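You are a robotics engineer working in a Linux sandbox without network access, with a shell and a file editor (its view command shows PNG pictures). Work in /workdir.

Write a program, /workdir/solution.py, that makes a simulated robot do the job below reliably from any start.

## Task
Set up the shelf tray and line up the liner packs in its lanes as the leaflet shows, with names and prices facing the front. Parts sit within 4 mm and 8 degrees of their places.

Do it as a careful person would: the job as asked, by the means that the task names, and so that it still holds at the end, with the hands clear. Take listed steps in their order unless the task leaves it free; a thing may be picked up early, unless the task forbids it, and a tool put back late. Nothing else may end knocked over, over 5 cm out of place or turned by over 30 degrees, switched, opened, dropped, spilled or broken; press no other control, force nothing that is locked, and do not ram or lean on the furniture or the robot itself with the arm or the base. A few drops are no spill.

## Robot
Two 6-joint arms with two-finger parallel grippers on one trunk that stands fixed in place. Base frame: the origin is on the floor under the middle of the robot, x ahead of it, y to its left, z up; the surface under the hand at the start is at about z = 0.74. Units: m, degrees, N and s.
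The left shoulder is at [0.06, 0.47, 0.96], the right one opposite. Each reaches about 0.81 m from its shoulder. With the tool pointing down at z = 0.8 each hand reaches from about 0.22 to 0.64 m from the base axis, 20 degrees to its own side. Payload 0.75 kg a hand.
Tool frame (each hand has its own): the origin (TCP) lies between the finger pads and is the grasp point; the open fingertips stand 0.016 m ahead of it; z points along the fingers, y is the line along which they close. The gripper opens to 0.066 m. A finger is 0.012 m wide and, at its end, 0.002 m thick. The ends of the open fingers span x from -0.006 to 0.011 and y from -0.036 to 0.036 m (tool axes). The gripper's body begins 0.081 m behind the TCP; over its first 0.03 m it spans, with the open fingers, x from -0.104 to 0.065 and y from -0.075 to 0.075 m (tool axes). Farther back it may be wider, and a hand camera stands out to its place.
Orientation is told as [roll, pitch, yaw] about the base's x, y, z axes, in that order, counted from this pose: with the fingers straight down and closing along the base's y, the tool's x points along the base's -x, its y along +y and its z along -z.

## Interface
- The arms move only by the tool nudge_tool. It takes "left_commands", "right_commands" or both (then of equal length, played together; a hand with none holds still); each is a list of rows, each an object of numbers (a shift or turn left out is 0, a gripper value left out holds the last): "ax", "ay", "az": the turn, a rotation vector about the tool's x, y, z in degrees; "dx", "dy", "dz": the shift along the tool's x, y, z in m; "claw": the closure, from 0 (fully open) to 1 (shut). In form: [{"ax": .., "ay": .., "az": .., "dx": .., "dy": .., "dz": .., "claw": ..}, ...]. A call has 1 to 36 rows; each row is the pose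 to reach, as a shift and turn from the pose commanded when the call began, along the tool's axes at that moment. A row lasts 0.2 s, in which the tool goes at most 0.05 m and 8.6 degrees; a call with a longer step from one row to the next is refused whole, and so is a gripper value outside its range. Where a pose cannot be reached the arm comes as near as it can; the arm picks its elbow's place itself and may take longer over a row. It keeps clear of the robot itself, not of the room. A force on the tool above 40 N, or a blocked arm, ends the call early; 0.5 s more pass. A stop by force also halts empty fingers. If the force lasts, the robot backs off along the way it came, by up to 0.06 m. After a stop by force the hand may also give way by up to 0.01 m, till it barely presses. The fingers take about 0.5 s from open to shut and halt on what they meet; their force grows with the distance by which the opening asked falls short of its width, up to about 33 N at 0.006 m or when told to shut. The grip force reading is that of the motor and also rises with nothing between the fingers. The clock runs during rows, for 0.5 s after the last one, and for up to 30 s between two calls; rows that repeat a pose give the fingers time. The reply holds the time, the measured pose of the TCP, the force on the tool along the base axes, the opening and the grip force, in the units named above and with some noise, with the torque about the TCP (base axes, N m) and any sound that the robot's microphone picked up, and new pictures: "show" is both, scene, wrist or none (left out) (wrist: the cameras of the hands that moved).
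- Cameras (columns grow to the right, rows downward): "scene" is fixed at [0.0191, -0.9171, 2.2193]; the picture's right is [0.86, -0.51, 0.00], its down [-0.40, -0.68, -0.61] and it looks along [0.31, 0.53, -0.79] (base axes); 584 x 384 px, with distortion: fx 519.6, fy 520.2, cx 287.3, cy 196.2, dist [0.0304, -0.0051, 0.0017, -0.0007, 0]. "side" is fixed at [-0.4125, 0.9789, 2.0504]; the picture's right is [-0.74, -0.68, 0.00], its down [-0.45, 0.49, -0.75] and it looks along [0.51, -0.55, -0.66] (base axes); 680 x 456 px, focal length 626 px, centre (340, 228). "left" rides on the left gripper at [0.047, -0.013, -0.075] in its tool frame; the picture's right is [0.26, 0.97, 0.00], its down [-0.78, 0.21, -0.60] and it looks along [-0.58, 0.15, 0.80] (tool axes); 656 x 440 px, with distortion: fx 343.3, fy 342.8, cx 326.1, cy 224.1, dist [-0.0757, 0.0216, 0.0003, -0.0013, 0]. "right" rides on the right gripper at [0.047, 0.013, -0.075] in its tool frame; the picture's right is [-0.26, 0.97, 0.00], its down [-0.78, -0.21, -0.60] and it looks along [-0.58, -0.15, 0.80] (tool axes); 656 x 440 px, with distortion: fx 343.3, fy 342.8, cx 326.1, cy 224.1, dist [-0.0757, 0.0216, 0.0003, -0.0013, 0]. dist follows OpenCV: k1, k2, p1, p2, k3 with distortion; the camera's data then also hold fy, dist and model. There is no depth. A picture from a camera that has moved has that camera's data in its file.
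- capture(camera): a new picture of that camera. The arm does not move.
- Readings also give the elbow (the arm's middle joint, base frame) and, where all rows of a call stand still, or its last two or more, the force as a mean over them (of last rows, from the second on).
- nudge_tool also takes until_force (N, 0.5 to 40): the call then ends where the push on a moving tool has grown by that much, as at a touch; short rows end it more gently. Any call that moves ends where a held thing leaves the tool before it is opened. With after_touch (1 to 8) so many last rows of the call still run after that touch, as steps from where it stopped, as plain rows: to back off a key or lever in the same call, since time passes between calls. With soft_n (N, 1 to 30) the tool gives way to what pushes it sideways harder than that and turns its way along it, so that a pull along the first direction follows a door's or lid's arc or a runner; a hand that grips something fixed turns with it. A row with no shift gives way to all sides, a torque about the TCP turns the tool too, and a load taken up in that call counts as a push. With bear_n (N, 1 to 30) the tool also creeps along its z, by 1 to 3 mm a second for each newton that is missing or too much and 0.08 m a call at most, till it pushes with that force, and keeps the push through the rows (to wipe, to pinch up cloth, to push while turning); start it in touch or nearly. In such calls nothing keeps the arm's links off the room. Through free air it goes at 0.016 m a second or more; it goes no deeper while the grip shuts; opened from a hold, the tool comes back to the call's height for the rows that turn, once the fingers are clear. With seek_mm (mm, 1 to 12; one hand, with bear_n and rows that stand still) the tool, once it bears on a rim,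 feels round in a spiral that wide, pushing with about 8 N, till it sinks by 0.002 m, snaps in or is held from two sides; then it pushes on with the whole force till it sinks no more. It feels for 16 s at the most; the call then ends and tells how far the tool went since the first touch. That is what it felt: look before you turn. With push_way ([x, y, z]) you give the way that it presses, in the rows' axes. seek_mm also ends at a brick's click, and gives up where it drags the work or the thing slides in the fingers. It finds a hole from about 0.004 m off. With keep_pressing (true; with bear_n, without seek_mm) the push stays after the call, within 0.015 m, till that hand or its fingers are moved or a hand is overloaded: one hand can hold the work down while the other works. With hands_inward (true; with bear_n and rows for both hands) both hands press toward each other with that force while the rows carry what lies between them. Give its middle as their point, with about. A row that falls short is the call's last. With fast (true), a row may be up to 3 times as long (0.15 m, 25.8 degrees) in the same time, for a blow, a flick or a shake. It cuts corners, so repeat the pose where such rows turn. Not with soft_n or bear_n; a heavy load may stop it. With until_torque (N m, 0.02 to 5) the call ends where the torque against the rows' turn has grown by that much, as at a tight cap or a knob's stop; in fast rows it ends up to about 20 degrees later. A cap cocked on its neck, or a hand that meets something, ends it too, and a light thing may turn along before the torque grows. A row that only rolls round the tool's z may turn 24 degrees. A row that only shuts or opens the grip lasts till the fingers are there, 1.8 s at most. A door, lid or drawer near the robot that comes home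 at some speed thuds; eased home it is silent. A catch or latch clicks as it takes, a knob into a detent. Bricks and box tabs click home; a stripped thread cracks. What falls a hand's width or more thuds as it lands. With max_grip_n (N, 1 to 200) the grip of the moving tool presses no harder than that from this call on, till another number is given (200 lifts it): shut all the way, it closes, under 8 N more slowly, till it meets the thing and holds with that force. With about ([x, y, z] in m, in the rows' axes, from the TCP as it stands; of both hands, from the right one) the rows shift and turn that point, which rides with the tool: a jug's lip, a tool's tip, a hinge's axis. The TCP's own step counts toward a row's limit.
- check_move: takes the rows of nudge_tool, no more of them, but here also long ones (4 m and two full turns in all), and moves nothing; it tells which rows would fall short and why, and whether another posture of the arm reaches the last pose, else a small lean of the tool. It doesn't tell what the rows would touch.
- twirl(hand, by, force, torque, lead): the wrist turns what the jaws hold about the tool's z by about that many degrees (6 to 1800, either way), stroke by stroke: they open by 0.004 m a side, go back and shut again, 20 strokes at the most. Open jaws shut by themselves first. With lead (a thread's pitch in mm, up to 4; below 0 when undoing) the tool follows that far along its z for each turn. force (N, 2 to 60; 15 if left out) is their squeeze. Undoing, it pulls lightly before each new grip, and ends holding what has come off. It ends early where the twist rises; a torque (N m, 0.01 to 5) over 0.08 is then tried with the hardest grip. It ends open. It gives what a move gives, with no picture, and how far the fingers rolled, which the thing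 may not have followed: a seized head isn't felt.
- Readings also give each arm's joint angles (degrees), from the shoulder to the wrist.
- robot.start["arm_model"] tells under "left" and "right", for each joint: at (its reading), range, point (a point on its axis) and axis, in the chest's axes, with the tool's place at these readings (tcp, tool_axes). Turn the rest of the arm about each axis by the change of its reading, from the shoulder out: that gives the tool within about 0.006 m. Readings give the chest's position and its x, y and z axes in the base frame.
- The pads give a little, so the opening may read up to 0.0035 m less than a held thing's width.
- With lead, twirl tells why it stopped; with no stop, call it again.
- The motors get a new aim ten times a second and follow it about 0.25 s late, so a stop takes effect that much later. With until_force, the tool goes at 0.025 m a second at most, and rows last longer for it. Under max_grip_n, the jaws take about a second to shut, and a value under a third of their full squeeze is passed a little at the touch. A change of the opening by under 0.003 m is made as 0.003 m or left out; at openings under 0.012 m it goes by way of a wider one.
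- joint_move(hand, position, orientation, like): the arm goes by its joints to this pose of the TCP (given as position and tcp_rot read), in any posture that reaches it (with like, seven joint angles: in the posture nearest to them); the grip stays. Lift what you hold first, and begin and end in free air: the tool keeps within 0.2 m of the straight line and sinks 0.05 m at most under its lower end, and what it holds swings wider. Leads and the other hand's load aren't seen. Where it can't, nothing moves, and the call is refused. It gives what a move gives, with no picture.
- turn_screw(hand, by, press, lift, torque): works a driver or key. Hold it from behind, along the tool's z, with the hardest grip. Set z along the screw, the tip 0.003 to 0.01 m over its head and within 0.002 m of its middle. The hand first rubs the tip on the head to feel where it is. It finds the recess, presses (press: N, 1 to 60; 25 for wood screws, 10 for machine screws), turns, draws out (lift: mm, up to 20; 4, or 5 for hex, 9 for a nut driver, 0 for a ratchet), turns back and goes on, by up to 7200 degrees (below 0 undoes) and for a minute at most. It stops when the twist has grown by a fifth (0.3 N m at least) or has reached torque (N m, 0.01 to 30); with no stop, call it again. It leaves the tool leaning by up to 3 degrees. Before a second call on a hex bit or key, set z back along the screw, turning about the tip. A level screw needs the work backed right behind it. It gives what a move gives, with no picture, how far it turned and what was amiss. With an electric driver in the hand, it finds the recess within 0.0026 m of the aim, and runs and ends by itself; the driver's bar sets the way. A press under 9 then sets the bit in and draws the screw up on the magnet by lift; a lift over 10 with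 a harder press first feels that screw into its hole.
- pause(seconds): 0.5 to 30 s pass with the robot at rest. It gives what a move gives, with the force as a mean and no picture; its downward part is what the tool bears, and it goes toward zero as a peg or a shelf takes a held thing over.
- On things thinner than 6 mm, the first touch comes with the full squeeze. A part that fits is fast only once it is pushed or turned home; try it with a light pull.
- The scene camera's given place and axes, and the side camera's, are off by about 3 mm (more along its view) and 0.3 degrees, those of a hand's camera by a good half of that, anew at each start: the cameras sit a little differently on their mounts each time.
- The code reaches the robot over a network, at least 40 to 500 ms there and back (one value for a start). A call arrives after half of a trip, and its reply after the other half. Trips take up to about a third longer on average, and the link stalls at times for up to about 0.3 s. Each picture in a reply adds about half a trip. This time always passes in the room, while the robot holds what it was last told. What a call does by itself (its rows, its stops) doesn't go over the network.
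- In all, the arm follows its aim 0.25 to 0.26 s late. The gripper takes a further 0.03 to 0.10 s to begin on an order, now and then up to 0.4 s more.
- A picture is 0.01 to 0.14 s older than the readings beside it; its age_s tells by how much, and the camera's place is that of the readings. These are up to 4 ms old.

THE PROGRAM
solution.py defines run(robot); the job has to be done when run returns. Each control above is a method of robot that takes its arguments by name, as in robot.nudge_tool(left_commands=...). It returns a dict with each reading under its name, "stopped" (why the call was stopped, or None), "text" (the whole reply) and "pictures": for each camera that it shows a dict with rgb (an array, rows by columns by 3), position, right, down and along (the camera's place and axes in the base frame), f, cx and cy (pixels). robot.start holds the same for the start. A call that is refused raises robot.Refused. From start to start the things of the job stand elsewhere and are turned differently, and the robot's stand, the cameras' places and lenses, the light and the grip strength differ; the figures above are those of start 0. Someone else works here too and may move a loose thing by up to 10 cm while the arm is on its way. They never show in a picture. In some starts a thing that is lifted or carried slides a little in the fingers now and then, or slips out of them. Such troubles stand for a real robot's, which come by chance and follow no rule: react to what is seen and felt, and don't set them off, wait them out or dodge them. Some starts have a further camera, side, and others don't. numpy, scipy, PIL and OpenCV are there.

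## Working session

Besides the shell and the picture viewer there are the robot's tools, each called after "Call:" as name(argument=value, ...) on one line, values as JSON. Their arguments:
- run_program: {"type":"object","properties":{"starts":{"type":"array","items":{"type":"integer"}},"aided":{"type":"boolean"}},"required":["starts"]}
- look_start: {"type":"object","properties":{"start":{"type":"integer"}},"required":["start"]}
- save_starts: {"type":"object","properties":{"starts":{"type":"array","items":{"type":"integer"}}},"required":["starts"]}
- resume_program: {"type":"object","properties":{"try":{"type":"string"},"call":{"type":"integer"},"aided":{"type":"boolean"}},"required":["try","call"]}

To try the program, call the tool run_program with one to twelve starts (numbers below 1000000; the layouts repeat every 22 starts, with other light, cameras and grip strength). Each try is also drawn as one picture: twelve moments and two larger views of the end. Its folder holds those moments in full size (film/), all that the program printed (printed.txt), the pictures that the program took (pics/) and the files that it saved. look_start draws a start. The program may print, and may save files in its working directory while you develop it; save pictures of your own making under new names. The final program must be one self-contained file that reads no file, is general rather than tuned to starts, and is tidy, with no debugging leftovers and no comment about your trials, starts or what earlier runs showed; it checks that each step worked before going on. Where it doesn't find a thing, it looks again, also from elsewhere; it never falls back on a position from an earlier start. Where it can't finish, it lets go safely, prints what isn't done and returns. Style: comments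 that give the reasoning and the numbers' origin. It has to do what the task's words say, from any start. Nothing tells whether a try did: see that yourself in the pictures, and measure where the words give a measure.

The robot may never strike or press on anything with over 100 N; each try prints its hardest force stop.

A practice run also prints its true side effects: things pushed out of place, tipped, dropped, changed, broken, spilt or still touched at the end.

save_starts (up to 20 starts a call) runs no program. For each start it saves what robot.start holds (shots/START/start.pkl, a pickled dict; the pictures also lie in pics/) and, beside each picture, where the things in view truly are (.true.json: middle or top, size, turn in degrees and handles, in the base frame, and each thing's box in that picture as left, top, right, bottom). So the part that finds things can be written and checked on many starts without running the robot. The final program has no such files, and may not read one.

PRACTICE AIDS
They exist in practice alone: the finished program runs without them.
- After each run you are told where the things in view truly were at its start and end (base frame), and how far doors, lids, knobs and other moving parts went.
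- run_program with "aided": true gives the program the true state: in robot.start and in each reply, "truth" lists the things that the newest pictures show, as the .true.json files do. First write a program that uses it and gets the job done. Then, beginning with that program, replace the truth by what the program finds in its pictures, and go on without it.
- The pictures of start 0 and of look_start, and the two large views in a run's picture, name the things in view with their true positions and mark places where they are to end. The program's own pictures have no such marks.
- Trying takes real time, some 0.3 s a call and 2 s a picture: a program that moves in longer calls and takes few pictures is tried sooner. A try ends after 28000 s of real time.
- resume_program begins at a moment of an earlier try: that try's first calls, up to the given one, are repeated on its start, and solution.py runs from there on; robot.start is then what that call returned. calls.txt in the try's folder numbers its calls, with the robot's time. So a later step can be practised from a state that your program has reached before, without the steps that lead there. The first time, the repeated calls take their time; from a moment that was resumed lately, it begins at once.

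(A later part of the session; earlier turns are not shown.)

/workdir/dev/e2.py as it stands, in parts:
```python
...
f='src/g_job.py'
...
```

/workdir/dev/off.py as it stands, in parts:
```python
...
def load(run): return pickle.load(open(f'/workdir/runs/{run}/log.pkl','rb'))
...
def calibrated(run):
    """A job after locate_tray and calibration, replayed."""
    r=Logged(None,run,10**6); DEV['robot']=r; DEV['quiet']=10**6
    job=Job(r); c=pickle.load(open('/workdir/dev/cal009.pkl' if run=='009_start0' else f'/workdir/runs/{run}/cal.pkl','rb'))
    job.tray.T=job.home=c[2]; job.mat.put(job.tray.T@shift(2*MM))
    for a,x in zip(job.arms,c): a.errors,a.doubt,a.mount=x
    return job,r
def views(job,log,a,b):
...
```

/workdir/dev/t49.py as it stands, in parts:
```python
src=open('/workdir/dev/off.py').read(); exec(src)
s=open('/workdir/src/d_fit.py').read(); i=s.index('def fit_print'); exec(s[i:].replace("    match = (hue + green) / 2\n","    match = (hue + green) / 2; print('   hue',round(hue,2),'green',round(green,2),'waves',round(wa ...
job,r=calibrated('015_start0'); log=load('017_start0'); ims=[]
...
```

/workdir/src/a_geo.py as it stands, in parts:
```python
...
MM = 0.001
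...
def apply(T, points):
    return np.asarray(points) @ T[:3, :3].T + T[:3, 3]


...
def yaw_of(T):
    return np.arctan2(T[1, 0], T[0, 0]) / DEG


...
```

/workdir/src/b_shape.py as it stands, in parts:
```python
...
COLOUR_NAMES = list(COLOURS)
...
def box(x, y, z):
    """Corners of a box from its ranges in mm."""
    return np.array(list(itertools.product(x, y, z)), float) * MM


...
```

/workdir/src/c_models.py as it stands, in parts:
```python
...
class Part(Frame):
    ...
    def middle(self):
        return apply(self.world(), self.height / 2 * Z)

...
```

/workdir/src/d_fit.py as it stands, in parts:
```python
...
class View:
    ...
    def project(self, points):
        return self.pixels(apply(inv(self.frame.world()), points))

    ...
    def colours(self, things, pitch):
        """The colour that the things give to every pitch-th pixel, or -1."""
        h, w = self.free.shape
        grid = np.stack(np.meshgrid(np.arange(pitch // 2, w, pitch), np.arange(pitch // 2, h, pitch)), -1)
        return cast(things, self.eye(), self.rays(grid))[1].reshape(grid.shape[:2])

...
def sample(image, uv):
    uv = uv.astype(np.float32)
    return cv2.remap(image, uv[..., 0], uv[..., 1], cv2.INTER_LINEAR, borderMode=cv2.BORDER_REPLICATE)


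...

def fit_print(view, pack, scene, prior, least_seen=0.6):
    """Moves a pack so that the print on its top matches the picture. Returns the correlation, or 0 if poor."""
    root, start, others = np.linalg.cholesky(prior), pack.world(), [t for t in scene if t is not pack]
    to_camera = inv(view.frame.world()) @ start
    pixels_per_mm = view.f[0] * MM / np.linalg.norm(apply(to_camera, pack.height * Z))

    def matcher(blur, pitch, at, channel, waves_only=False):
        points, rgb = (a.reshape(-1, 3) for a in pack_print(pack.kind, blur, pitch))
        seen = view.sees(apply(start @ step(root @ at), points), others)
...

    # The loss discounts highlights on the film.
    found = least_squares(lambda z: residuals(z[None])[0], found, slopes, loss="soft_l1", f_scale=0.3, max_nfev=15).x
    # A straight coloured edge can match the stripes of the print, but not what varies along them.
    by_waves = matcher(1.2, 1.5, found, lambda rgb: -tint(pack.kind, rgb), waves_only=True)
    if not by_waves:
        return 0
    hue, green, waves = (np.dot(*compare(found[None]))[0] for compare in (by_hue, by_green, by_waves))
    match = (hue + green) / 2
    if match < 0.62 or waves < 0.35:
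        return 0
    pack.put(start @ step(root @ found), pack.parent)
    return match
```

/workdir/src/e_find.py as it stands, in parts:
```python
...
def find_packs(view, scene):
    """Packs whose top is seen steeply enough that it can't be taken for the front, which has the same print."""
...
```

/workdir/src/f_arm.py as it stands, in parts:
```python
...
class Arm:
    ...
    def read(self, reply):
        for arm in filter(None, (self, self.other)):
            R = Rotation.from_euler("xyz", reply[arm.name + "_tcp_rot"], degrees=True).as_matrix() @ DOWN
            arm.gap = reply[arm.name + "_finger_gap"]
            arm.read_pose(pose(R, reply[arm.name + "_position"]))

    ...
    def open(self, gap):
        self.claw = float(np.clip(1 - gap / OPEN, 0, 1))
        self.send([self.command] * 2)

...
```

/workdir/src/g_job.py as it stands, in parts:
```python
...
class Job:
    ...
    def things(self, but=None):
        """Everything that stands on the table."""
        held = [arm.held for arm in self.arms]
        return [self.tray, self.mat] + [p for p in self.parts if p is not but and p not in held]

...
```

```bash
cd /workdir; for s in 7 8 9; do echo "=== $s"; grep -v "fit .*BAD" runs/026_start$s/printed.txt | awk -F'[][]' '$2>=270' | cut -c1-170 | grep -v "INSPECT.*True"; done | head -330
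```

```text
=== 7
[274]  put at [  7.9 -88.4   5.5] tip [-35.6   0.   24.2] tilt 0 lean -0 cam -0.0
[286]   released divider[435,-40,754,-1] true-est [0.2 1.  0.4] yaw -91.0 tilt 5
[286] DONE divider [ 0.7 -2.2  0.1  2.5 -0.1 -0. ] TRUE [ 0.6 -1.5  0.5] yaw -91.0 tilt 5 t 794.7
[286] grasp L plain pack[553,321,748,-90] tip [ 0.  0. 39.] tilt 18 lean -0 cam 0.3
[298]  put at [85.  44.2  5.5] tip [ 0.6  0.  37.8] tilt 18 lean 0 cam 0.3
[310]   released plain pack[513,92,753,-90] true-est [-0.  -0.8  1. ] yaw -90.0 tilt 0
[310] grasp L plain pack[513,92,753,-90] tip [ 0.  0. 50.] tilt 24 lean -0 cam 0.4
[326]   released plain pack[526,92,754,-90] true-est [ 0.3 -0.1  1. ] yaw -90.0 tilt 0
[326] DONE plain pack [ 0.6  0.7 -0.   0.1 -0.1  0.7] TRUE [0.5 0.3 1. ] yaw -90.0 tilt 0 t 884.3
[326] grasp L plain pack[448,322,748,-94] tip [ 0.  0. 39.] tilt 0 lean 0 cam 0.0
[336]  put at [25.8 44.2  5.5] tip [-0.2  0.  38.5] tilt -0 lean 0 cam -0.0
[350]   released plain pack[453,92,753,-91] true-est [ 0.3 -0.1  1.1] yaw -91.0 tilt 0
[350] grasp L plain pack[453,92,753,-91] tip [ 0.  0. 50.] tilt 6 lean -0 cam 0.1
[366]   released plain pack[467,95,754,-91] true-est [-0.6 -0.3  1. ] yaw -90.0 tilt 0
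[366] grasp L plain pack[467,95,754,-91] tip [ 0.  0. 50.] tilt 6 lean -0 cam 0.1
[386]   released plain pack[467,91,754,-91] true-est [-0.3 -0.2  0.6] yaw -91.0 tilt 0
[386] grasp L plain pack[467,91,754,-91] tip [ 0.  0. 50.] tilt 6 lean -0 cam 0.1
[402]   released plain pack[464,94,753,-91] true-est [ 0.1 -0.6  1.1] yaw -91.0 tilt 0
[402] DONE plain pack [-0.2 -1.8 -0.2 -0.  -0.1 -0.6] TRUE [ 0.6 -2.6  1. ] yaw -91.0 tilt 0 t 1039.9
[402] grasp L plain pack[645,198,748,8] tip [ 0.  0. 39.] tilt 24 lean -0 cam 0.4
[414]  put at [-33.4  44.2   5.5] tip [-0.   0.  39.9] tilt 24 lean 0 cam 0.4
[427]   released plain pack[396,94,754,-91] true-est [ 0.2 -0.1  0.8] yaw -90.0 tilt 0
[427] grasp L plain pack[396,94,754,-91] tip [ 0.  0. 50.] tilt 0 lean 0 cam 0.0
[442]   released plain pack[407,95,754,-90] true-est [ 0.1 -0.6  0.9] yaw -90.0 tilt 0
[442] DONE plain pack [-0.2 -0.1  0.  -0.1 -0.1  0.3] TRUE [ 0.6 -0.4  1. ] yaw -90.0 tilt 0 t 1139.3
[442] grasp L plain pack[659,426,748,-86] tip [ 0.   0.  32.4] tilt 0 lean 15 cam 0.0
[453]  put at [-86.6  44.2   5.5] tip [-0.8 -0.  33.2] tilt -0 lean 12 cam 0.0
[466]   released plain pack[341,96,754,-91] true-est [ 0.3 -0.8  0.3] yaw -90.0 tilt 0
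[466] grasp L plain pack[341,96,754,-91] tip [ 0.  0. 50.] tilt 0 lean 0 cam 0.0
[485]   released plain pack[347,95,754,-91] true-est [ 0.5 -0.3  0.4] yaw -90.0 tilt 0
[485] DONE plain pack [-0.2  0.1  0.4 -0.  -0.2 -0.2] TRUE [ 0.6 -0.2  1. ] yaw -90.0 tilt 0 t 1235.9
[485] grasp L rose pack[553,216,748,-91] tip [ 0.   0.  32.4] tilt 18 lean -14 cam 0.3
[495]  put at [ 85.  -44.2   5.5] tip [ 0.2 -0.  32. ] tilt 18 lean -12 cam 0.3
[508]   released rose pack[515,3,754,-90] true-est [-0.  -0.4  0.8] yaw -90.0 tilt 0
[508] grasp R rose pack[515,3,754,-90] tip [ 0.  0. 50.] tilt -42 lean 0 cam 0.7
[529]   released rose pack[522,4,753,-91] true-est [0.6 0.2 1.1] yaw -90.0 tilt 0
[529] DONE rose pack [ 0.5 -1.4 -0.   0.  -0.1 -0.1] TRUE [ 0.1 -1.2  1. ] yaw -90.0 tilt 0 t 1336.2
[529] grasp L rose pack[448,216,748,-96] tip [ 0.  0. 39.] tilt 24 lean -0 cam 0.4
[540]  put at [ 25.8 -44.2   5.5] tip [ 0.6  0.  39.7] tilt 24 lean 0 cam 0.4
[555]   released rose pack[451,4,754,-91] true-est [ 0.3 -0.   0.9] yaw -91.0 tilt 0
[555] grasp L rose pack[451,4,754,-91] tip [ 0.  0. 50.] tilt 24 lean -0 cam 0.4
[574]   released rose pack[465,5,753,-90] true-est [ 0.6 -0.5  1.2] yaw -90.0 tilt 0
[574] DONE rose pack [ 0.3  0.6 -0.3  0.1 -0.   0.3] TRUE [1.1 1.  1. ] yaw -90.0 tilt 0 t 1433.1
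[574] grasp L rose pack[550,445,748,5] tip [ 0.  0. 39.] tilt 6 lean 0 cam -0.1
[585]  put at [-33.4 -44.2   5.5] tip [ 0.5 -0.  40.9] tilt 6 lean 0 cam -0.1
[601]   released rose pack[394,5,754,-92] true-est [-0.1 -0.5  0.9] yaw -92.0 tilt 0
[601] grasp L rose pack[394,5,754,-92] tip [ 0.  0. 50.] tilt 12 lean -0 cam 0.2
[620]   released rose pack[405,6,754,-91] true-est [ 1.1 -1.1  0.9] yaw -90.0 tilt 0
[620] DONE rose pack [-0.3 -1.  -0.1  0.  -0.  -0.2] TRUE [1.2 0.2 1. ] yaw -90.0 tilt 0 t 1540.0
[620] grasp L rose pack[658,321,748,-98] tip [ 0.   0.  32.4] tilt 0 lean 15 cam 0.0
[631]  put at [-86.6 -44.2   5.5] tip [-0.2 -0.  32.5] tilt -0 lean 12 cam 0.0
[646]   released rose pack[339,8,753,-90] true-est [ 0.4 -0.7  1. ] yaw -90.0 tilt 0
[646] grasp L rose pack[339,8,753,-90] tip [ 0.  0. 50.] tilt 0 lean 0 cam 0.0
[661]   released rose pack[347,6,753,-91] true-est [ 1.4 -0.9  1. ] yaw -91.0 tilt 0
[661] DONE rose pack [ 0.6 -0.  -0.3  0.  -0.  -0.6] TRUE [2.2 1.4 1. ] yaw -91.0 tilt 0 t 1638.6
[708] tray off goal by [ 0.7 -0.1  0.1  0.  -0.   0.2]
[708] grasp R fence[585,-321,748,0] tip [-57.6   0.   24. ] tilt 6 lean 0 cam -0.1
[718]  put at [-122.     0.     8.5] tip [-57.   -0.   25.2] tilt 6 lean -0 cam -0.1
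[733]   released fence[427,50,753,90] true-est [2.6 0.3 0.5] yaw 90.0 tilt 5
[733] DONE fence [ 0.2  2.5  0.3 -0.7 -0.   0. ] TRUE [-0.  -1.   0.5] yaw 90.0 tilt 5 t 1799.4
[733] grasp R plain ticket[415,-260,748,-90] tip [ 0.  0. 22.] tilt -30 lean 0 cam -0.5
[744]  put at [-136.8   44.2    5.5] tip [-0.6  0.  21.6] tilt -30 lean 0 cam -0.5
[754]    measure l False plain ticket[415,95,754,-90] held true-est [ 0.3 -0.3 -0.1] yaw -90.0 tilt 1
[758]   released plain ticket[414,95,753,-90] true-est [0.5 0.3 0.5] yaw -90.0 tilt 0
[758] DONE plain ticket [-0.4  0.5  0.4 -0.2  0.  -0. ] TRUE [-0.8 -0.2  0.5] yaw -90.0 tilt 0 t 1862.7
[758] grasp R rose ticket[415,-150,748,-90] tip [ 0.  0. 22.] tilt -12 lean 0 cam 0.2
[769]  put at [-136.8  -44.2    5.5] tip [-0.6 -0.  23.6] tilt -12 lean 0 cam 0.2
[777]    measure l False rose ticket[416,7,755,-90] held true-est [ 0.5  0.2 -0.7] yaw -90.0 tilt 0
[781]   released rose ticket[415,6,753,-90] true-est [ 0.7 -0.   0.5] yaw -90.0 tilt 0
[781] DONE rose ticket [-0.4  0.3  0.3 -0.7 -0.  -0.1] TRUE [-0.2  0.8  0.5] yaw -90.0 tilt 0 t 1921.3
[808] INSPECT plain pack False [-0.  -2.7  0.   0.1 -0.  -0.1] TRUE [ 0.2 -2.8  1. ] yaw -90.0 tilt 0
[808] grasp L plain pack[586,95,754,-90] tip [ 0.  0. 50.] tilt 54 lean -0 cam 0.8
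[826]   picked False gap 53.6
[826] grasp L plain pack[586,95,752,-91] tip [ 0.  0. 50.] tilt 54 lean -0 cam 0.8
[840]   picked False gap 54.1
[840] grasp L plain pack[586,95,752,-91] tip [ 0.  0. 50.] tilt 54 lean -0 cam 0.8
[857]   picked False gap 53.6
[857] grasp L plain pack[586,95,752,-91] tip [ 0.  0. 50.] tilt 54 lean -0 cam 0.8
[872]   picked False gap 53.0
[872] DONE plain pack [ 0.3 -2.  -1.8  0.   0.7 -0.6] TRUE [ 0.2 -1.8  1. ] yaw -89.0 tilt 0 t 2105.4
[899]    measure l False plain ticket[415,95,754,-90]  true-est [ 0.3 -0.6  0.5] yaw -90.0 tilt 0
[903] INSPECT plain pack False [ 4.4  1.7 -0.9 -0.2 -0.1 -1.6] TRUE [ 4.2 -0.   1. ] yaw -92.0 tilt 0
[903] INSPECT plain pack False [ 8.1  1.1 -0.2 -0.1 -0.   4. ] TRUE [8.2 0.4 1. ] yaw -86.0 tilt 0
[903] FREE HANDS after Stuck('the plain pack is out of reach')
[903] FREE HANDS after Stuck('the plain pack is out of reach')
[903] FREE HANDS after Stuck('the plain pack is out of reach')
[903] FREE HANDS after None
=== 8
[270]   released plain pack[519,100,753,-89] true-est [-5.4 -3.9  1.1] yaw -89.0 tilt 0
[270] grasp L plain pack[519,100,753,-89] tip [ 0.  0. 50.] tilt 18 lean -0 cam 0.3
[285]   released plain pack[530,98,753,-89] true-est [-4.7 -3.8  1.2] yaw -89.0 tilt 0
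[285] DONE plain pack [ 1.   0.  -0.3 -0.2 -0.1  0.7] TRUE [ 1.2 -1.   1. ] yaw -89.0 tilt 0 t 747.9
[285] grasp L plain pack[544,333,748,13] tip [ 0.  0. 39.] tilt 0 lean 0 cam 0.0
[296]  put at [25.8 44.2  5.5] tip [-0.5 -0.  40.7] tilt 0 lean 0 cam -0.0
[312]   released plain pack[458,100,754,-90] true-est [-5.1 -3.5  0.9] yaw -90.0 tilt 0
[312] grasp L plain pack[458,100,754,-90] tip [ 0.  0. 50.] tilt 0 lean 0 cam 0.0
[330]   released plain pack[472,99,754,-90] true-est [-4.2 -3.5  0.7] yaw -89.0 tilt 0
[330] grasp L plain pack[472,99,754,-90] tip [ 0.  0. 50.] tilt 0 lean 0 cam 0.0
[347]   released plain pack[470,99,754,-90] true-est [-5.3 -3.9  1. ] yaw -89.0 tilt 0
[347] DONE plain pack [-0.1 -0.4  0.1 -0.1 -0.1 -0.2] TRUE [ 0.2 -1.8  1. ] yaw -89.0 tilt 0 t 882.4
[347] grasp L plain pack[662,419,748,-101] tip [ 0.   0.  32.4] tilt 0 lean 15 cam 0.0
[358]  put at [-33.4  44.2   5.5] tip [ 0.7 -0.  35.7] tilt 0 lean 12 cam -0.0
[373]   released plain pack[397,99,754,-89] true-est [-4.3 -3.9  0.8] yaw -89.0 tilt 0
[373] grasp L plain pack[397,99,754,-89] tip [ 0.  0. 50.] tilt 0 lean 0 cam 0.0
[388]   released plain pack[413,99,753,-89] true-est [-4.7 -3.6  1.3] yaw -89.0 tilt 0
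[388] DONE plain pack [-0.1  0.7 -0.4 -0.2 -0.2  0.6] TRUE [0.2 0.4 1. ] yaw -89.0 tilt 0 t 977.1
[388] grasp L plain pack[663,220,748,-86] tip [ 0.   0.  32.4] tilt 18 lean 14 cam -0.3
[390]    measure l False plain pack[663,220,748,-86]  true-est [-49.3 -29.8   0.5] yaw -80.0 tilt 0
[392]    measure l False plain pack[663,220,748,-86]  true-est [-49.3 -29.8   0.5] yaw -80.0 tilt 0
[394]    measure l False plain pack[663,220,748,-86]  true-est [-49.3 -29.8   0.5] yaw -80.0 tilt 0
[396]    measure l False plain pack[663,220,748,-86]  true-est [-49.3 -29.8   0.5] yaw -80.0 tilt 0
[396] FORGET plain pack[663,220,748,-86] 
[396]   picked False gap 65.5
[400] survey -> 15 missing []
[400] grasp L rose pack[559,219,748,-91] tip [ 0.   0.  32.4] tilt 42 lean 11 cam -0.7
[402]    measure l False rose pack[559,219,748,-91]  true-est [-6.2 -4.5  0.5] yaw -91.0 tilt 0
[413]  put at [ 94.8 208.5  -0.6] tip [ 0.  -0.  33.4] tilt 42 lean 9 cam -0.7
[415]    measure l False rose pack[526,264,830,-90] held true-est [-5.5 -4.   0.2] yaw -86.0 tilt 2
[428]   released rose pack[525,263,748,-85] true-est [-4.3 -4.   1. ] yaw -85.0 tilt 0
[428] grasp L plain pack[620,195,748,-78] tip [ 0.  0. 39.] tilt 24 lean -0 cam 0.4
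[441]  put at [-86.6  44.2   5.5] tip [-1.1  0.  36.3] tilt 24 lean 0 cam 0.4
[456]   released plain pack[349,96,754,-90] true-est [-4.6 -3.3  0.5] yaw -89.0 tilt 0
[456] grasp L plain pack[349,96,754,-90] tip [ 0.  0. 50.] tilt 0 lean 0 cam 0.0
[474]   released plain pack[352,97,754,-89] true-est [-4.3 -3.3  0.6] yaw -89.0 tilt 0
[474] DONE plain pack [ 0.7 -0.3  0.4 -0.1 -0.1  0.2] TRUE [ 1.2 -0.4  1. ] yaw -89.0 tilt 0 t 1179.5
[474] grasp L rose pack[558,431,748,-91] tip [ 0.  0. 39.] tilt 30 lean 0 cam -0.5
[480]    measure l False rose pack[557,430,748,-92]  true-est [-4.2 -5.   0.5] yaw -92.0 tilt 0
[482]   picked False gap 65.5
[482] grasp L rose pack[557,430,748,-92] tip [ 0.  0. 39.] tilt 30 lean 0 cam -0.5
[488]    measure l False rose pack[557,430,748,-92]  true-est [-4.3 -4.7  0.5] yaw -92.0 tilt 0
[490]   picked False gap 65.5
[490] grasp L rose pack[557,430,748,-92] tip [ 0.  0. 39.] tilt 30 lean 0 cam -0.5
[496]    measure l False rose pack[557,430,748,-92]  true-est [-4.3 -4.6  0.5] yaw -92.0 tilt 0
[498]   picked False gap 65.5
[498] grasp L rose pack[557,430,748,-92] tip [ 0.  0. 39.] tilt 30 lean 0 cam -0.5
[506]    measure l False rose pack[557,429,748,-92]  true-est [-4.3 -4.5  0.5] yaw -92.0 tilt 0
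[508]   picked False gap 65.5
[508] grasp L rose pack[557,429,748,-92] tip [ 0.  0. 39.] tilt 30 lean 0 cam -0.5
[517]  put at [ 85.  -44.2   5.5] tip [-0.6  0.  36.6] tilt 30 lean -0 cam -0.5
[519]    measure l False rose pack[516,8,832,-89] held true-est [-4.6 -3.   2. ] yaw -88.0 tilt 0
[532]   released rose pack[522,12,753,-88] true-est [-6.  -3.7  1.1] yaw -89.0 tilt 0
[532] grasp L rose pack[522,12,753,-88] tip [ 0.  0. 50.] tilt 42 lean -0 cam 0.7
[551]   released rose pack[528,12,754,-89] true-est [-5.1 -4.5  1. ] yaw -89.0 tilt 0
[551] grasp L rose pack[528,12,754,-89] tip [ 0.  0. 50.] tilt 42 lean -0 cam 0.7
[575]    measure l False rose pack[531,9,753,-89]  true-est [-4.7 -4.1  1. ] yaw -89.0 tilt 0
[577]   released rose pack[530,9,754,-89] true-est [-4.5 -4.5  0.9] yaw -89.0 tilt 0
[577] DONE rose pack [ 1.4 -0.  -0.3 -0.1 -0.1  0.8] TRUE [ 1.8 -0.   1. ] yaw -89.0 tilt 0 t 1382.3
[577] grasp L rose pack[525,263,748,-85] tip [ 0.  0. 39.] tilt 18 lean -0 cam 0.3
[587]  put at [ 25.8 -44.2   5.5] tip [-0.8 -0.  38.6] tilt 18 lean -0 cam 0.3
[603]   released rose pack[460,9,753,-89] true-est [-5.3 -4.1  1.2] yaw -89.0 tilt 0
[603] grasp L rose pack[460,9,753,-89] tip [ 0.  0. 50.] tilt 24 lean -0 cam 0.4
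[622]   released rose pack[473,11,753,-89] true-est [-5.1 -4.4  1.2] yaw -89.0 tilt 0
[622] grasp L rose pack[473,11,753,-89] tip [ 0.  0. 50.] tilt 24 lean -0 cam 0.4
[643]   released rose pack[473,12,754,-88] true-est [-4.6 -3.7  0.8] yaw -89.0 tilt 0
[643] DONE rose pack [-1.3  1.  -0.2 -0.1 -0.1  1. ] TRUE [-1.2  1.2  1. ] yaw -89.0 tilt 0 t 1508.9
[643] grasp L rose pack[453,219,748,-97] tip [ 0.  0. 39.] tilt 6 lean -0 cam 0.1
[654]  put at [-33.4 -44.2   5.5] tip [ 0.4 -0.  39.7] tilt 6 lean -0 cam 0.1
[667]   released rose pack[402,7,754,-90] true-est [-5.3 -4.1  0.9] yaw -90.0 tilt 0
[667] grasp L rose pack[402,7,754,-90] tip [ 0.  0. 50.] tilt 12 lean -0 cam 0.2
[686]   released rose pack[414,10,753,-89] true-est [-4.8 -4.1  1.2] yaw -89.0 tilt 0
[686] DONE rose pack [-0.2  1.3 -0.4 -0.2  0.   0.1] TRUE [0.8 1.4 1. ] yaw -89.0 tilt 0 t 1592.4
[686] grasp L rose pack[663,325,748,-97] tip [ 0.   0.  32.4] tilt 0 lean 15 cam 0.0
[699]  put at [-86.6 -44.2   5.5] tip [ 0.4 -0.  32.8] tilt 0 lean 12 cam -0.0
[715]   released rose pack[344,11,754,-90] true-est [-4.8 -4.3  0.8] yaw -90.0 tilt 0
[715] grasp L rose pack[344,11,754,-90] tip [ 0.  0. 50.] tilt 0 lean 0 cam 0.0
[731]   released rose pack[353,9,754,-89] true-est [-4.8 -3.4  0.9] yaw -89.0 tilt 0
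[731] DONE rose pack [-0.3 -0.8 -0.  -0.2 -0.   0.3] TRUE [ 0.8 -0.4  1. ] yaw -89.0 tilt 0 t 1695.5
[753] INSPECT rose pack False [ 2.3  2.  -1.  -0.3 -0.  -0.4] TRUE [1.8 2.  1. ] yaw -90.0 tilt 0
[753] grasp L rose pack[533,9,753,-90] tip [ 0.  0. 50.] tilt 42 lean -0 cam 0.7
[777]   released rose pack[529,10,754,-89] true-est [-5.6 -4.1  1. ] yaw -89.0 tilt 0
[777] grasp L rose pack[529,10,754,-89] tip [ 0.  0. 50.] tilt 42 lean -0 cam 0.7
[795]    measure l False rose pack[530,10,753,-90]  true-est [-4.2 -3.8  1. ] yaw -89.0 tilt 0
[797]   released rose pack[531,10,753,-89] true-est [-5.  -4.1  1. ] yaw -89.0 tilt 0
[797] DONE rose pack [ 0.6  0.3 -1.1 -0.1 -0.   0.6] TRUE [ 0.8 -0.   1. ] yaw -89.0 tilt 0 t 1832.3
[818] INSPECT rose pack False [ 0.7 -6.5 -0.4 -0.1 -0.1  2. ] TRUE [ 0.8 -5.8  1. ] yaw -88.0 tilt 0
[818] grasp L rose pack[466,9,754,-87] tip [ 0.  0. 50.] tilt 24 lean -0 cam 0.4
[830]   picked False gap 53.9
[830] grasp L rose pack[465,10,753,-88] tip [ 0.  0. 50.] tilt 24 lean -0 cam 0.4
[854]   released rose pack[476,9,754,-90] true-est [-4.8 -4.3  0.9] yaw -90.0 tilt 0
[854] grasp L rose pack[476,9,754,-90] tip [ 0.  0. 50.] tilt 24 lean -0 cam 0.4
[871]   released rose pack[472,10,753,-89] true-est [-5.  -3.5  1. ] yaw -89.0 tilt 0
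[871] DONE rose pack [-0.3 -0.2 -0.9 -0.1  0.   0.4] TRUE [-0.2  0.2  1. ] yaw -89.0 tilt 0 t 1975.8
[892] INSPECT rose pack False [-0.2 -2.9 -0.6 -0.2 -0.   1.4] TRUE [ 0.8 -2.6  1. ] yaw -88.0 tilt 0
[892] FREE HANDS after None
=== 9
[279]  put at [  8.  -88.4   5.5] tip [ 0.6 -0.  21.4] tilt 18 lean 0 cam 0.3
[316]   released divider[435,-39,753,1] true-est [3.7 3.3 0.5] yaw -90.0 tilt 5
[316] DONE divider [ 0.7 -3.  -0.6  3.2  0.1  0. ] TRUE [ 1.  -0.6  0.5] yaw -90.0 tilt 5 t 821.8
[316] grasp L plain pack[444,318,748,-94] tip [ 0.  0. 39.] tilt 12 lean -0 cam 0.2
[328]  put at [85.  44.2  5.5] tip [ 0.1 -0.  39.3] tilt 12 lean -0 cam 0.2
[340]   released plain pack[511,97,754,-89] true-est [3.6 0.9 0.9] yaw -89.0 tilt 0
[340] grasp L plain pack[511,97,754,-89] tip [ 0.  0. 50.] tilt 18 lean -0 cam 0.3
[355]   released plain pack[523,95,753,-89] true-est [3.8 1.3 1. ] yaw -89.0 tilt 0
[355] DONE plain pack [ 0.7  1.  -0.1 -0.1 -0.   0.3] TRUE [ 0.2 -0.   1. ] yaw -89.0 tilt 0 t 905.8
[355] grasp L plain pack[549,318,748,-90] tip [ 0.  0. 39.] tilt 0 lean 0 cam 0.0
[365]  put at [25.8 44.2  5.5] tip [ 0.2 -0.  38.3] tilt -0 lean -0 cam -0.0
[377]   released plain pack[451,93,754,-89] true-est [4.  1.6 0.8] yaw -89.0 tilt 0
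[377] grasp L plain pack[451,93,754,-89] tip [ 0.  0. 50.] tilt 0 lean 0 cam 0.0
[396]   released plain pack[462,95,753,-90] true-est [4.2 1.5 1.3] yaw -89.0 tilt 0
[396] DONE plain pack [-0.6 -0.9 -0.3 -0.1 -0.  -0.5] TRUE [-0.8 -1.8  1. ] yaw -89.0 tilt 0 t 984.6
[396] grasp L plain pack[629,195,748,-175] tip [ 0.  0. 39.] tilt -24 lean 0 cam 0.4
[408]  put at [-33.4  44.2   5.5] tip [ 0.1 -0.  38.6] tilt -24 lean 0 cam 0.4
[421]   released plain pack[391,95,754,-91] true-est [3.6 0.9 0.9] yaw -90.0 tilt 0
[421] grasp L plain pack[391,95,754,-91] tip [ 0.  0. 50.] tilt 0 lean 0 cam 0.0
[439]   released plain pack[404,96,753,-89] true-est [4.3 1.3 1.2] yaw -89.0 tilt 0
[439] DONE plain pack [-1.1 -0.4 -0.3 -0.1  0.   0.3] TRUE [-0.8 -0.6  1. ] yaw -89.0 tilt 0 t 1083.8
[439] grasp L plain pack[654,423,748,-86] tip [ 0.   0.  32.4] tilt 0 lean 15 cam 0.0
[449]  put at [-86.6  44.2   5.5] tip [-0.8 -0.  35.1] tilt 0 lean 12 cam -0.0
[461]   released plain pack[336,94,754,-90] true-est [4.5 1.6 0.4] yaw -89.0 tilt 0
[461] grasp L plain pack[336,94,754,-90] tip [ 0.  0. 50.] tilt 0 lean 0 cam 0.0
[480]   released plain pack[346,94,754,-90] true-est [3.7 1.3 1. ] yaw -90.0 tilt 0
[480] DONE plain pack [ 0.5  1.4 -0.1 -0.1 -0.  -0.7] TRUE [1.2 0.6 1. ] yaw -90.0 tilt 0 t 1170.0
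[480] grasp L rose pack[549,214,748,-91] tip [ 0.  0. 39.] tilt 30 lean 0 cam -0.5
[486]    measure l False rose pack[550,215,748,-91]  true-est [3.4 0.2 0.5] yaw -91.0 tilt 0
[488]   picked False gap 65.5
[488] grasp L rose pack[550,215,748,-91] tip [ 0.  0. 39.] tilt 30 lean 0 cam -0.5
[498]  put at [ 85.  -44.2   5.5] tip [-1.8 -0.  39. ] tilt 30 lean -0 cam -0.5
[500]    measure l False rose pack[512,7,840,-89] held true-est [3.6 1.7 0.6] yaw -90.0 tilt 0
[513]   released rose pack[512,6,753,-90] true-est [3.5 1.5 1.2] yaw -90.0 tilt 0
[513] grasp L rose pack[512,6,753,-90] tip [ 0.  0. 50.] tilt 42 lean -0 cam 0.7
[531]   released rose pack[522,7,753,-89] true-est [3.5 1.7 1. ] yaw -89.0 tilt 0
[531] DONE rose pack [-0.2 -1.3 -0.2 -0.  -0.   0.4] TRUE [-1.2 -2.   1. ] yaw -89.0 tilt 0 t 1277.2
[531] grasp L rose pack[443,213,748,-96] tip [ 0.  0. 39.] tilt 18 lean -0 cam 0.3
[541]  put at [ 25.8 -44.2   5.5] tip [-0.2 -0.  38.9] tilt 18 lean -0 cam 0.3
[556]   released rose pack[452,7,753,-90] true-est [3.8 1.3 1.6] yaw -89.0 tilt 0
[556] grasp L rose pack[452,7,753,-90] tip [ 0.  0. 50.] tilt 24 lean -0 cam 0.4
[571]   released rose pack[465,6,754,-90] true-est [3.2 1.1 0.9] yaw -90.0 tilt 0
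[571] DONE rose pack [ 0.8  0.6  0.  -0.1 -0.  -0.5] TRUE [0.8 0.2 1. ] yaw -90.0 tilt 0 t 1356.7
[571] grasp L rose pack[549,424,748,-91] tip [ 0.  0. 39.] tilt 6 lean -0 cam 0.1
[582]  put at [-33.4 -44.2   5.5] tip [ 1.4 -0.  38.7] tilt 6 lean -0 cam 0.1
[596]   released rose pack[394,5,754,-90] true-est [4.2 0.9 0.9] yaw -90.0 tilt 0
[596] grasp L rose pack[394,5,754,-90] tip [ 0.  0. 50.] tilt 12 lean -0 cam 0.2
[612]   released rose pack[406,6,753,-90] true-est [4.  1.6 1. ] yaw -89.0 tilt 0
[612] DONE rose pack [-0.2  0.7 -0.7 -0.  -0.   0. ] TRUE [  1.8 -10.6   1. ] yaw -90.0 tilt 0 t 1438.6
[612] grasp L rose pack[644,299,748,-176] tip [ 0.  0. 39.] tilt -30 lean 0 cam 0.5
[623]  put at [  3.7 208.1  -1. ] tip [ 0.8  0.  38.2] tilt -30 lean 0 cam 0.5
[639]   released rose pack[427,259,748,0] true-est [3.8 1.1 0.5] yaw 0.0 tilt 0
[639] grasp L rose pack[427,259,748,0] tip [ 0.  0. 39.] tilt 0 lean 0 cam 0.0
[649]  put at [-86.6 -44.2   5.5] tip [-1.8  0.  39. ] tilt 0 lean -0 cam -0.0
[666]   released rose pack[340,9,754,-90] true-est [4.3 0.6 0.9] yaw -90.0 tilt 0
[666] grasp L rose pack[340,9,754,-90] tip [ 0.  0. 50.] tilt 0 lean 0 cam 0.0
[682]   released rose pack[346,6,753,-89] true-est [4.1 0.8 1.3] yaw -89.0 tilt 0
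[682] DONE rose pack [-0.1  0.4 -0.9 -0.1  0.1  0.5] TRUE [0.8 0.6 1. ] yaw -89.0 tilt 0 t 1592.6
[703] INSPECT rose pack False [ 1.   3.1 -0.8 -0.2 -0.  -1.8] TRUE [-0.2  3.   1. ] yaw -91.0 tilt 0
[703] grasp L rose pack[526,6,753,-91] tip [ 0.  0. 50.] tilt 42 lean -0 cam 0.7
[725]   released rose pack[523,8,753,-89] true-est [3.3 1.4 1.1] yaw -89.0 tilt 0
[725] DONE rose pack [-0.4 -0.9 -0.7 -0.  -0.   1. ] TRUE [-1.2 -1.   1. ] yaw -89.0 tilt 0 t 1682.4
[746] INSPECT back plate False [-2.9 -2.1  2.   2.  -3.6 -0. ] TRUE [0.  2.1 0.5] yaw 90.0 tilt 5
[746] grasp L back plate[565,51,756,90] tip [28.8  0.  46. ] tilt -48 lean 0 cam 0.7
[757]  put at [137.9  -0.    5.5] tip [28.6  0.  46.9] tilt -48 lean 0 cam 0.7
[771]   released back plate[564,52,754,90] true-est [2.6 1.1 0.4] yaw 90.0 tilt 2
[771] DONE back plate [ 0.4 -2.  -0.5  2.5  0.1 -0. ] TRUE [0.  2.1 0.5] yaw 90.0 tilt 5 t 1787.2
[796] INSPECT plain pack False [ 1.3 -6.8 -0.4  0.  -0.1  2.3] TRUE [ 1.2 -7.   1. ] yaw -87.0 tilt 0
[796] FREE HANDS after None
```

```bash
cd /workdir; grep -v "ticket BAD" runs/026_start1/printed.txt | cut -c1-170 | head -70
```

```text
[3]     fit tray BAD 0.18 n=17 moved [ 3.1  4.5 -0.   0.   0.   0.9] sd [1.7 3.2 0.1 0.  0.  1.2]
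[3]     fit tray BAD 0.24 n=24 moved [ 4.6  1.7 -0.   0.   0.   0.5] sd [1.2 2.7 0.1 0.  0.  0.9]
[3]     fit tray BAD 0.24 n=15 moved [-0.5  1.6 -0.   0.   0.   0.4] sd [1.5 0.9 0.1 0.  0.  0.7]
[3]     fit tray BAD 0.21 n=20 moved [ 1.1  0.9 -0.  -0.   0.   0.8] sd [1.5 2.5 0.1 0.  0.  1. ]
[3]     fit tray BAD 0.19 n=18 moved [-0.5  4.4 -0.   0.   0.   1.7] sd [1.6 3.4 0.1 0.  0.  1. ]
[3]     fit tray BAD 0.22 n=21 moved [ 5.3 -3.6  0.  -0.  -0.  -1.6] sd [1.3 2.8 0.1 0.  0.  1.1]
[3]     fit tray BAD 0.15 n=17 moved [-7.3 -2.   0.   0.  -0.   0.2] sd [1.  4.  0.1 0.  0.  0.9]
[3]     fit tray BAD 0.24 n=41 moved [-2.1  1.5 -0.  -0.   0.   2.1] sd [0.9 1.1 0.1 0.  0.  0.6]
[3]     fit tray BAD 0.17 n=29 moved [-1.2  0.2 -0.   0.   0.   0.3] sd [0.9 1.1 0.1 0.  0.  0.6]
[3]     fit tray BAD 0.10 n=11 moved [-4.6  0.4 -0.   0.  -0.   0.4] sd [1.3 4.7 0.1 0.  0.  1.1]
[3]     fit tray BAD 0.23 n=13 moved [ 1.4  3.8 -0.   0.  -0.   0.1] sd [1.6 0.9 0.1 0.  0.  0.7]
[3]     fit tray BAD 0.22 n=37 moved [-5.6 -1.7 -0.   0.   0.  -0.4] sd [0.7 1.  0.1 0.  0.  0.4]
[4] tray at [553.2   0.8] -0.03570712328368136
[22] calibrated left [ 1.1 -1.   0.4 -2.9 -1.7 -2.8] [-2.9  2.2  0.2] mount [ 1.1 -1.2  1.5  0.   0.1  0.2]
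[41] calibrated right [-0.1 -0.5  0.1 -0.3  2.1 -1.8] [ 7.4  1.3 -0.7] mount [ 0.4  1.5  1.   0.1  0.1 -0. ]
[164] survey -> 14 missing ['divider']
[185] tray off goal by [-0.1 -2.5 -0.2 -0.  -0.  -0.1]
[185] grasp R back plate[590,-313,748,1] tip [ 0.  0. 46.] tilt 0 lean 0 cam 0.0
[196]  put at [-122.    -0.     5.5] tip [ 0.4 -0.  45.6] tilt -0 lean 0 cam 0.0
[207]     fit back plate BAD 0.95 n=19 moved [ 0.5 -0.  -0.  -0.  -0.   0.1] sd [1.2 1.4 2.  1.1 1.4 0.4]
[211]   released back plate[310,0,754,90] true-est [-1.9 -0.5  0.5] yaw 90.0 tilt 0
[211] grasp R back plate[310,0,754,90] tip [-57.6   0.   46. ] tilt 42 lean -0 cam 0.7
[223]  put at [137.9   0.    5.5] tip [-58.2  -0.   45.5] tilt 42 lean -0 cam 0.7
[238]   released back plate[569,-1,754,90] true-est [-3.9 -0.4  0.5] yaw 90.0 tilt 0
[238] DONE back plate [ 0.1 -0.6 -0.4  1.4 -0.  -0.1]  t 652.1
[238] grasp R divider[590,-160,748,0] tip [ 0.  0. 22.] tilt 18 lean -0 cam 0.3
[250]  put at [ 8.  -0.   5.5] tip [-0.4 -0.  22.1] tilt 18 lean -0 cam 0.3
[262]   released divider[440,-2,754,0] true-est [-2.1  0.4  0.5] yaw -90.0 tilt 0
[262] grasp L divider[440,-2,754,0] tip [-36.8   0.   22. ] tilt 12 lean -0 cam 0.2
[275]  put at [ 8.  88.4  5.5] tip [-36.    0.   22.2] tilt 12 lean 0 cam 0.2
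[291]   released divider[441,89,754,0] true-est [-2.7 -3.   0.4] yaw -90.0 tilt 4
[291] DONE divider [ 0.8  2.2  0.4 -2.4  0.1  0.3] TRUE [0.  0.6 0.5] yaw -90.0 tilt 4 t 785.9
[355] survey -> 14 missing ['divider']
[355] FREE HANDS after Stuck('no divider is to be seen')
[414] survey -> 14 missing ['divider']
[414] FREE HANDS after Stuck('no divider is to be seen')
[475] survey -> 14 missing ['divider']
[475] FREE HANDS after Stuck('no divider is to be seen')
Not finished: no divider is to be seen.
[475] FREE HANDS after None
Not in place: divider, divider, plain pack, plain pack, plain pack, plain pack, rose pack, rose pack, rose pack, rose pack, fence, plain ticket, rose ticket.
calls 478 time 1285.8 cpu 84
```

```bash
cd /workdir; cat dev/pics.py; python3 - <<'EOF'
exec(open('/workdir/dev/off.py').read())
import pickle
run='026_start1'
d=pickle.load(open(f'/workdir/runs/{run}/states/164.pkl','rb'))
for k,T,*_ in d['parts']: print(k,(T[:3,3]/MM).round(),round(yaw_of(T)))
log=load(run);print([(k,log[k][1]['camera'][0]) for k in range(41,165) if log[k][0]=='capture'])
EOF
grep -E "divider (BAD|ok)" runs/026_start1/printed.txt | head -20; ls runs/026_start1/fits | grep -v -E "tray|ticket" | head -30
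```

```text
# pics.py RUN cols scale calls... -> v/a.png
import sys,pickle,cv2,numpy as np
sys.path.insert(0,'/workdir'); from mont import mont
log=pickle.load(open(f'/workdir/runs/{sys.argv[1]}/log.pkl','rb')); ims=[];L=[]
for k in map(int,sys.argv[4:]):
    for n,p in log[k][2]['pictures'].items():
        im=cv2.imdecode(p['rgb'],1)[...,::-1]; ims.append((255*(im/255.)**0.75).astype('uint8')); L.append(f'{k} {n}')
mont(ims,'/workdir/v/a.png',int(sys.argv[2]),float(sys.argv[3]),L)
plain pack [564. 280. 748.] 83
rose pack [661. 271. 748.] -97
rose pack [450. 166. 748.] -97
plain pack [658. 392. 748.] 136
plain pack [449. 272. 748.] -94
plain pack [661. 166. 748.] -85
rose pack [555. 166. 748.] -92
plain pack [ 723. -230.  748.] -90
rose pack [571. 385. 748.] 88
divider [ 590. -160.  748.] 0
back plate [ 590. -313.  748.] 1
fence [ 590. -370.  748.] 0
rose ticket [ 419. -200.  748.] -90
plain ticket [ 419. -310.  748.] -90
[(41, 'r'), (43, 'l'), (45, 'r'), (47, 'l'), (49, 'r'), (51, 'l'), (53, 'r'), (55, 'l'), (58, 'r'), (61, 'r'), (63, 'r'), (65, 'r'), (67, 'l'), (69, 'l'), (71, 'l'), (74, 'l'), (76, 'r'), (78, 'r'), (81, 'r'), (83, 'l'), (85, 'l'), (87, 'l'), (89, 'l'), (91, 'r'), (93, 'r'), (95, 'r'), (97, 'l'), (99, 'l'), (101, 'l'), (103, 'l'), (106, 'r'), (108, 'l'), (111, 'r'), (114, 'l'), (117, 'r'), (119, 'l'), (121, 'r'), (123, 'r'), (125, 'r'), (127, 'r'), (129, 'l'), (131, 'l'), (133, 'l'), (135, 'l'), (137, 'r'), (140, 'r'), (142, 'r'), (144, 'l'), (146, 'l'), (148, 'l'), (150, 'l'), (152, 'r'), (154, 'r'), (156, 'r'), (158, 'l'), (160, 'l'), (162, 'l'), (164, 'l')]
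0022_014_fingers.jpg
0041_023_fingers.jpg
0106_036_divider.jpg
0106_040_backplate.jpg
0111_047_fence.jpg
0117_068_divider.jpg
0125_079_divider.jpg
0125_080_divider.jpg
0140_081_divider.jpg
0140_082_divider.jpg
0140_083_divider.jpg
0189_087_backplate.jpg
0200_089_backplate.jpg
0207_091_backplate.jpg
0207_092_backplate.jpg
0211_094_backplate.jpg
0215_096_backplate.jpg
0227_098_backplate.jpg
0234_100_backplate.jpg
0238_102_backplate.jpg
0242_103_divider.jpg
0254_105_divider.jpg
0258_107_divider.jpg
0262_109_divider.jpg
0266_111_divider.jpg
0280_113_divider.jpg
0287_115_divider.jpg
0291_117_divider.jpg
0308_118_divider.jpg
0316_119_divider.jpg
```

```bash
cd /workdir; python3 dev/pics.py 026_start1 3 0.8 106 111 117 125 140 43 47 51 55
```

```text
(no output)
```

View /workdir/v/a.png

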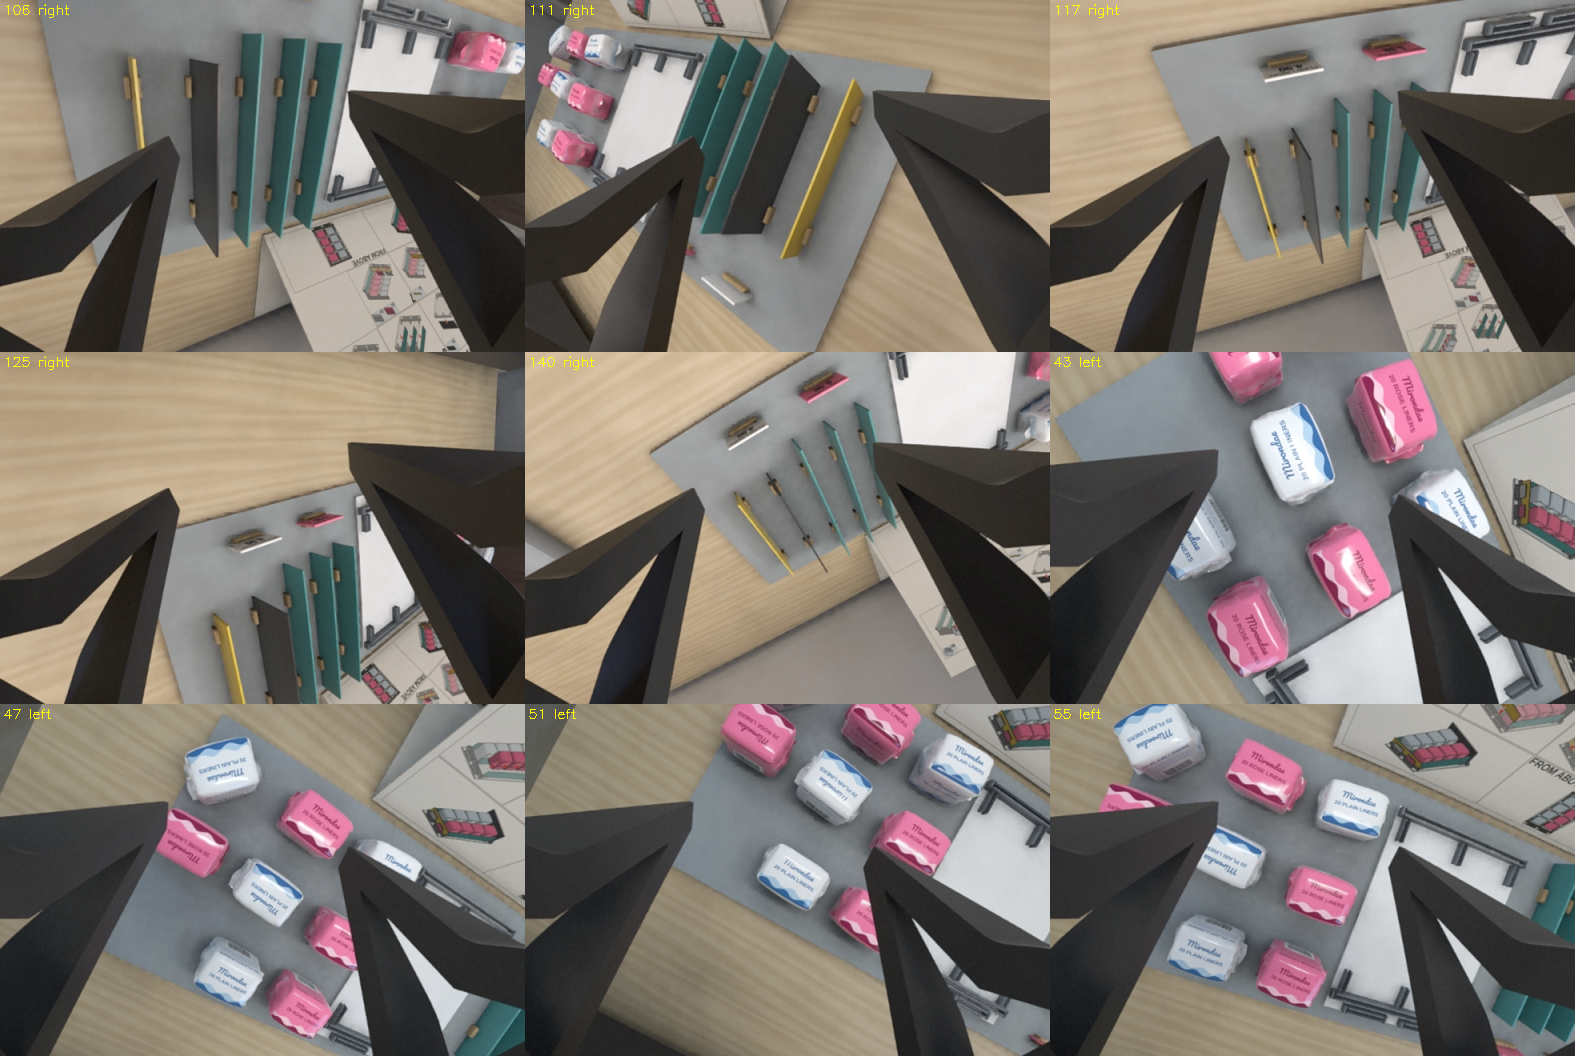

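```bash
cd /workdir; cat > dev/t68.py <<'EOF'
exec(open('/workdir/dev/off.py').read())
np.set_printoptions(precision=0)
src=open('/workdir/src/d_fit.py').read();src=src[src.index('def fit_print'):].replace("    match = (hue + green) / 2\n","    match = (hue + green) / 2; pack.scores=(hue,green,waves)\n");exec(src)
for run in sys.argv[1:]:
    log=load(run);job,r=calibrated(run);n=int(min(int(f[:-4]) for f in os.listdir(f'/workdir/runs/{run}/states')));print(run,n)
    truth=[t for l in log[:n] for t in l[2].get('truth',[]) if 'pack' in t['name']]
    for k,arm,v in views(job,log,42,n+1):
        for q in find_packs(v,job.things()[:2]):
            d=min(np.linalg.norm(q.middle()-t['centre']) for t in truth)
            top=apply(q.T,box(range(-28,29,4),range(-6,19,3),(62,)));rgb=sample(v.rgb,v.project(top)[None])[0]
            on_mat=v.colours(job.things()[:2],8)==COLOUR_NAMES.index('mat');m=np.median(v.rgb[4::8,4::8][on_mat],0) if on_mat.sum()>20 else np.ones(3)
            print(' ',k,q.kind[:4],q.middle()[:2]/MM,'FALSE' if d>.015 else 'true ',np.array(q.scores)*100,'film/mat',np.percentile(rgb,60,axis=0)/m*100)
EOF
python3 dev/t68.py 026_start1 026_start5 026_start6 026_start7 026_start8 026_start9 > /tmp/o.txt; grep -c true /tmp/o.txt; grep FALSE /tmp/o.txt; grep true /tmp/o.txt | sed 's/.*true//' | tr -d '[]' | awk '{print $1+$2, $0}' | sort -n | head -20; grep ^026 /tmp/o.txt
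```

```text
182
  95 plai [ 723. -230.] FALSE [87. 50. 36.] film/mat [209. 168. 129.]
157   63. 94. 88. film/mat 217.  99. 135.
158   64. 94. 79. film/mat 199.  91. 120.
159   80. 79. 65. film/mat 242. 113. 148.
160   80. 80. 73. film/mat 235. 109. 142.
161   67. 94. 88. film/mat 219. 104. 136.
161   68. 93. 81. film/mat 235. 111. 145.
162   81. 81. 66. film/mat 251. 117. 151.
162   81. 81. 70. film/mat 227.  99. 132.
163   69. 94. 81. film/mat 232. 109. 141.
163   82. 81. 71. film/mat 215.  96. 127.
164   70. 94. 76. film/mat 242. 112. 141.
164   79. 85. 64. film/mat 234. 104. 138.
165   79. 86. 57. film/mat 236. 113. 146.
166   73. 93. 79. film/mat 207. 114. 140.
166   80. 86. 71. film/mat 253. 122. 160.
167   73. 94. 84. film/mat 213. 113. 144.
167   81. 86. 57. film/mat 239. 113. 149.
168   74. 94. 70. film/mat 235. 105. 137.
169   75. 94. 78. film/mat 227. 244. 225.
169   76. 93. 68. film/mat 238. 110. 140.
026_start1 164
026_start5 69
026_start6 64
026_start7 96
026_start8 69
026_start9 100
```

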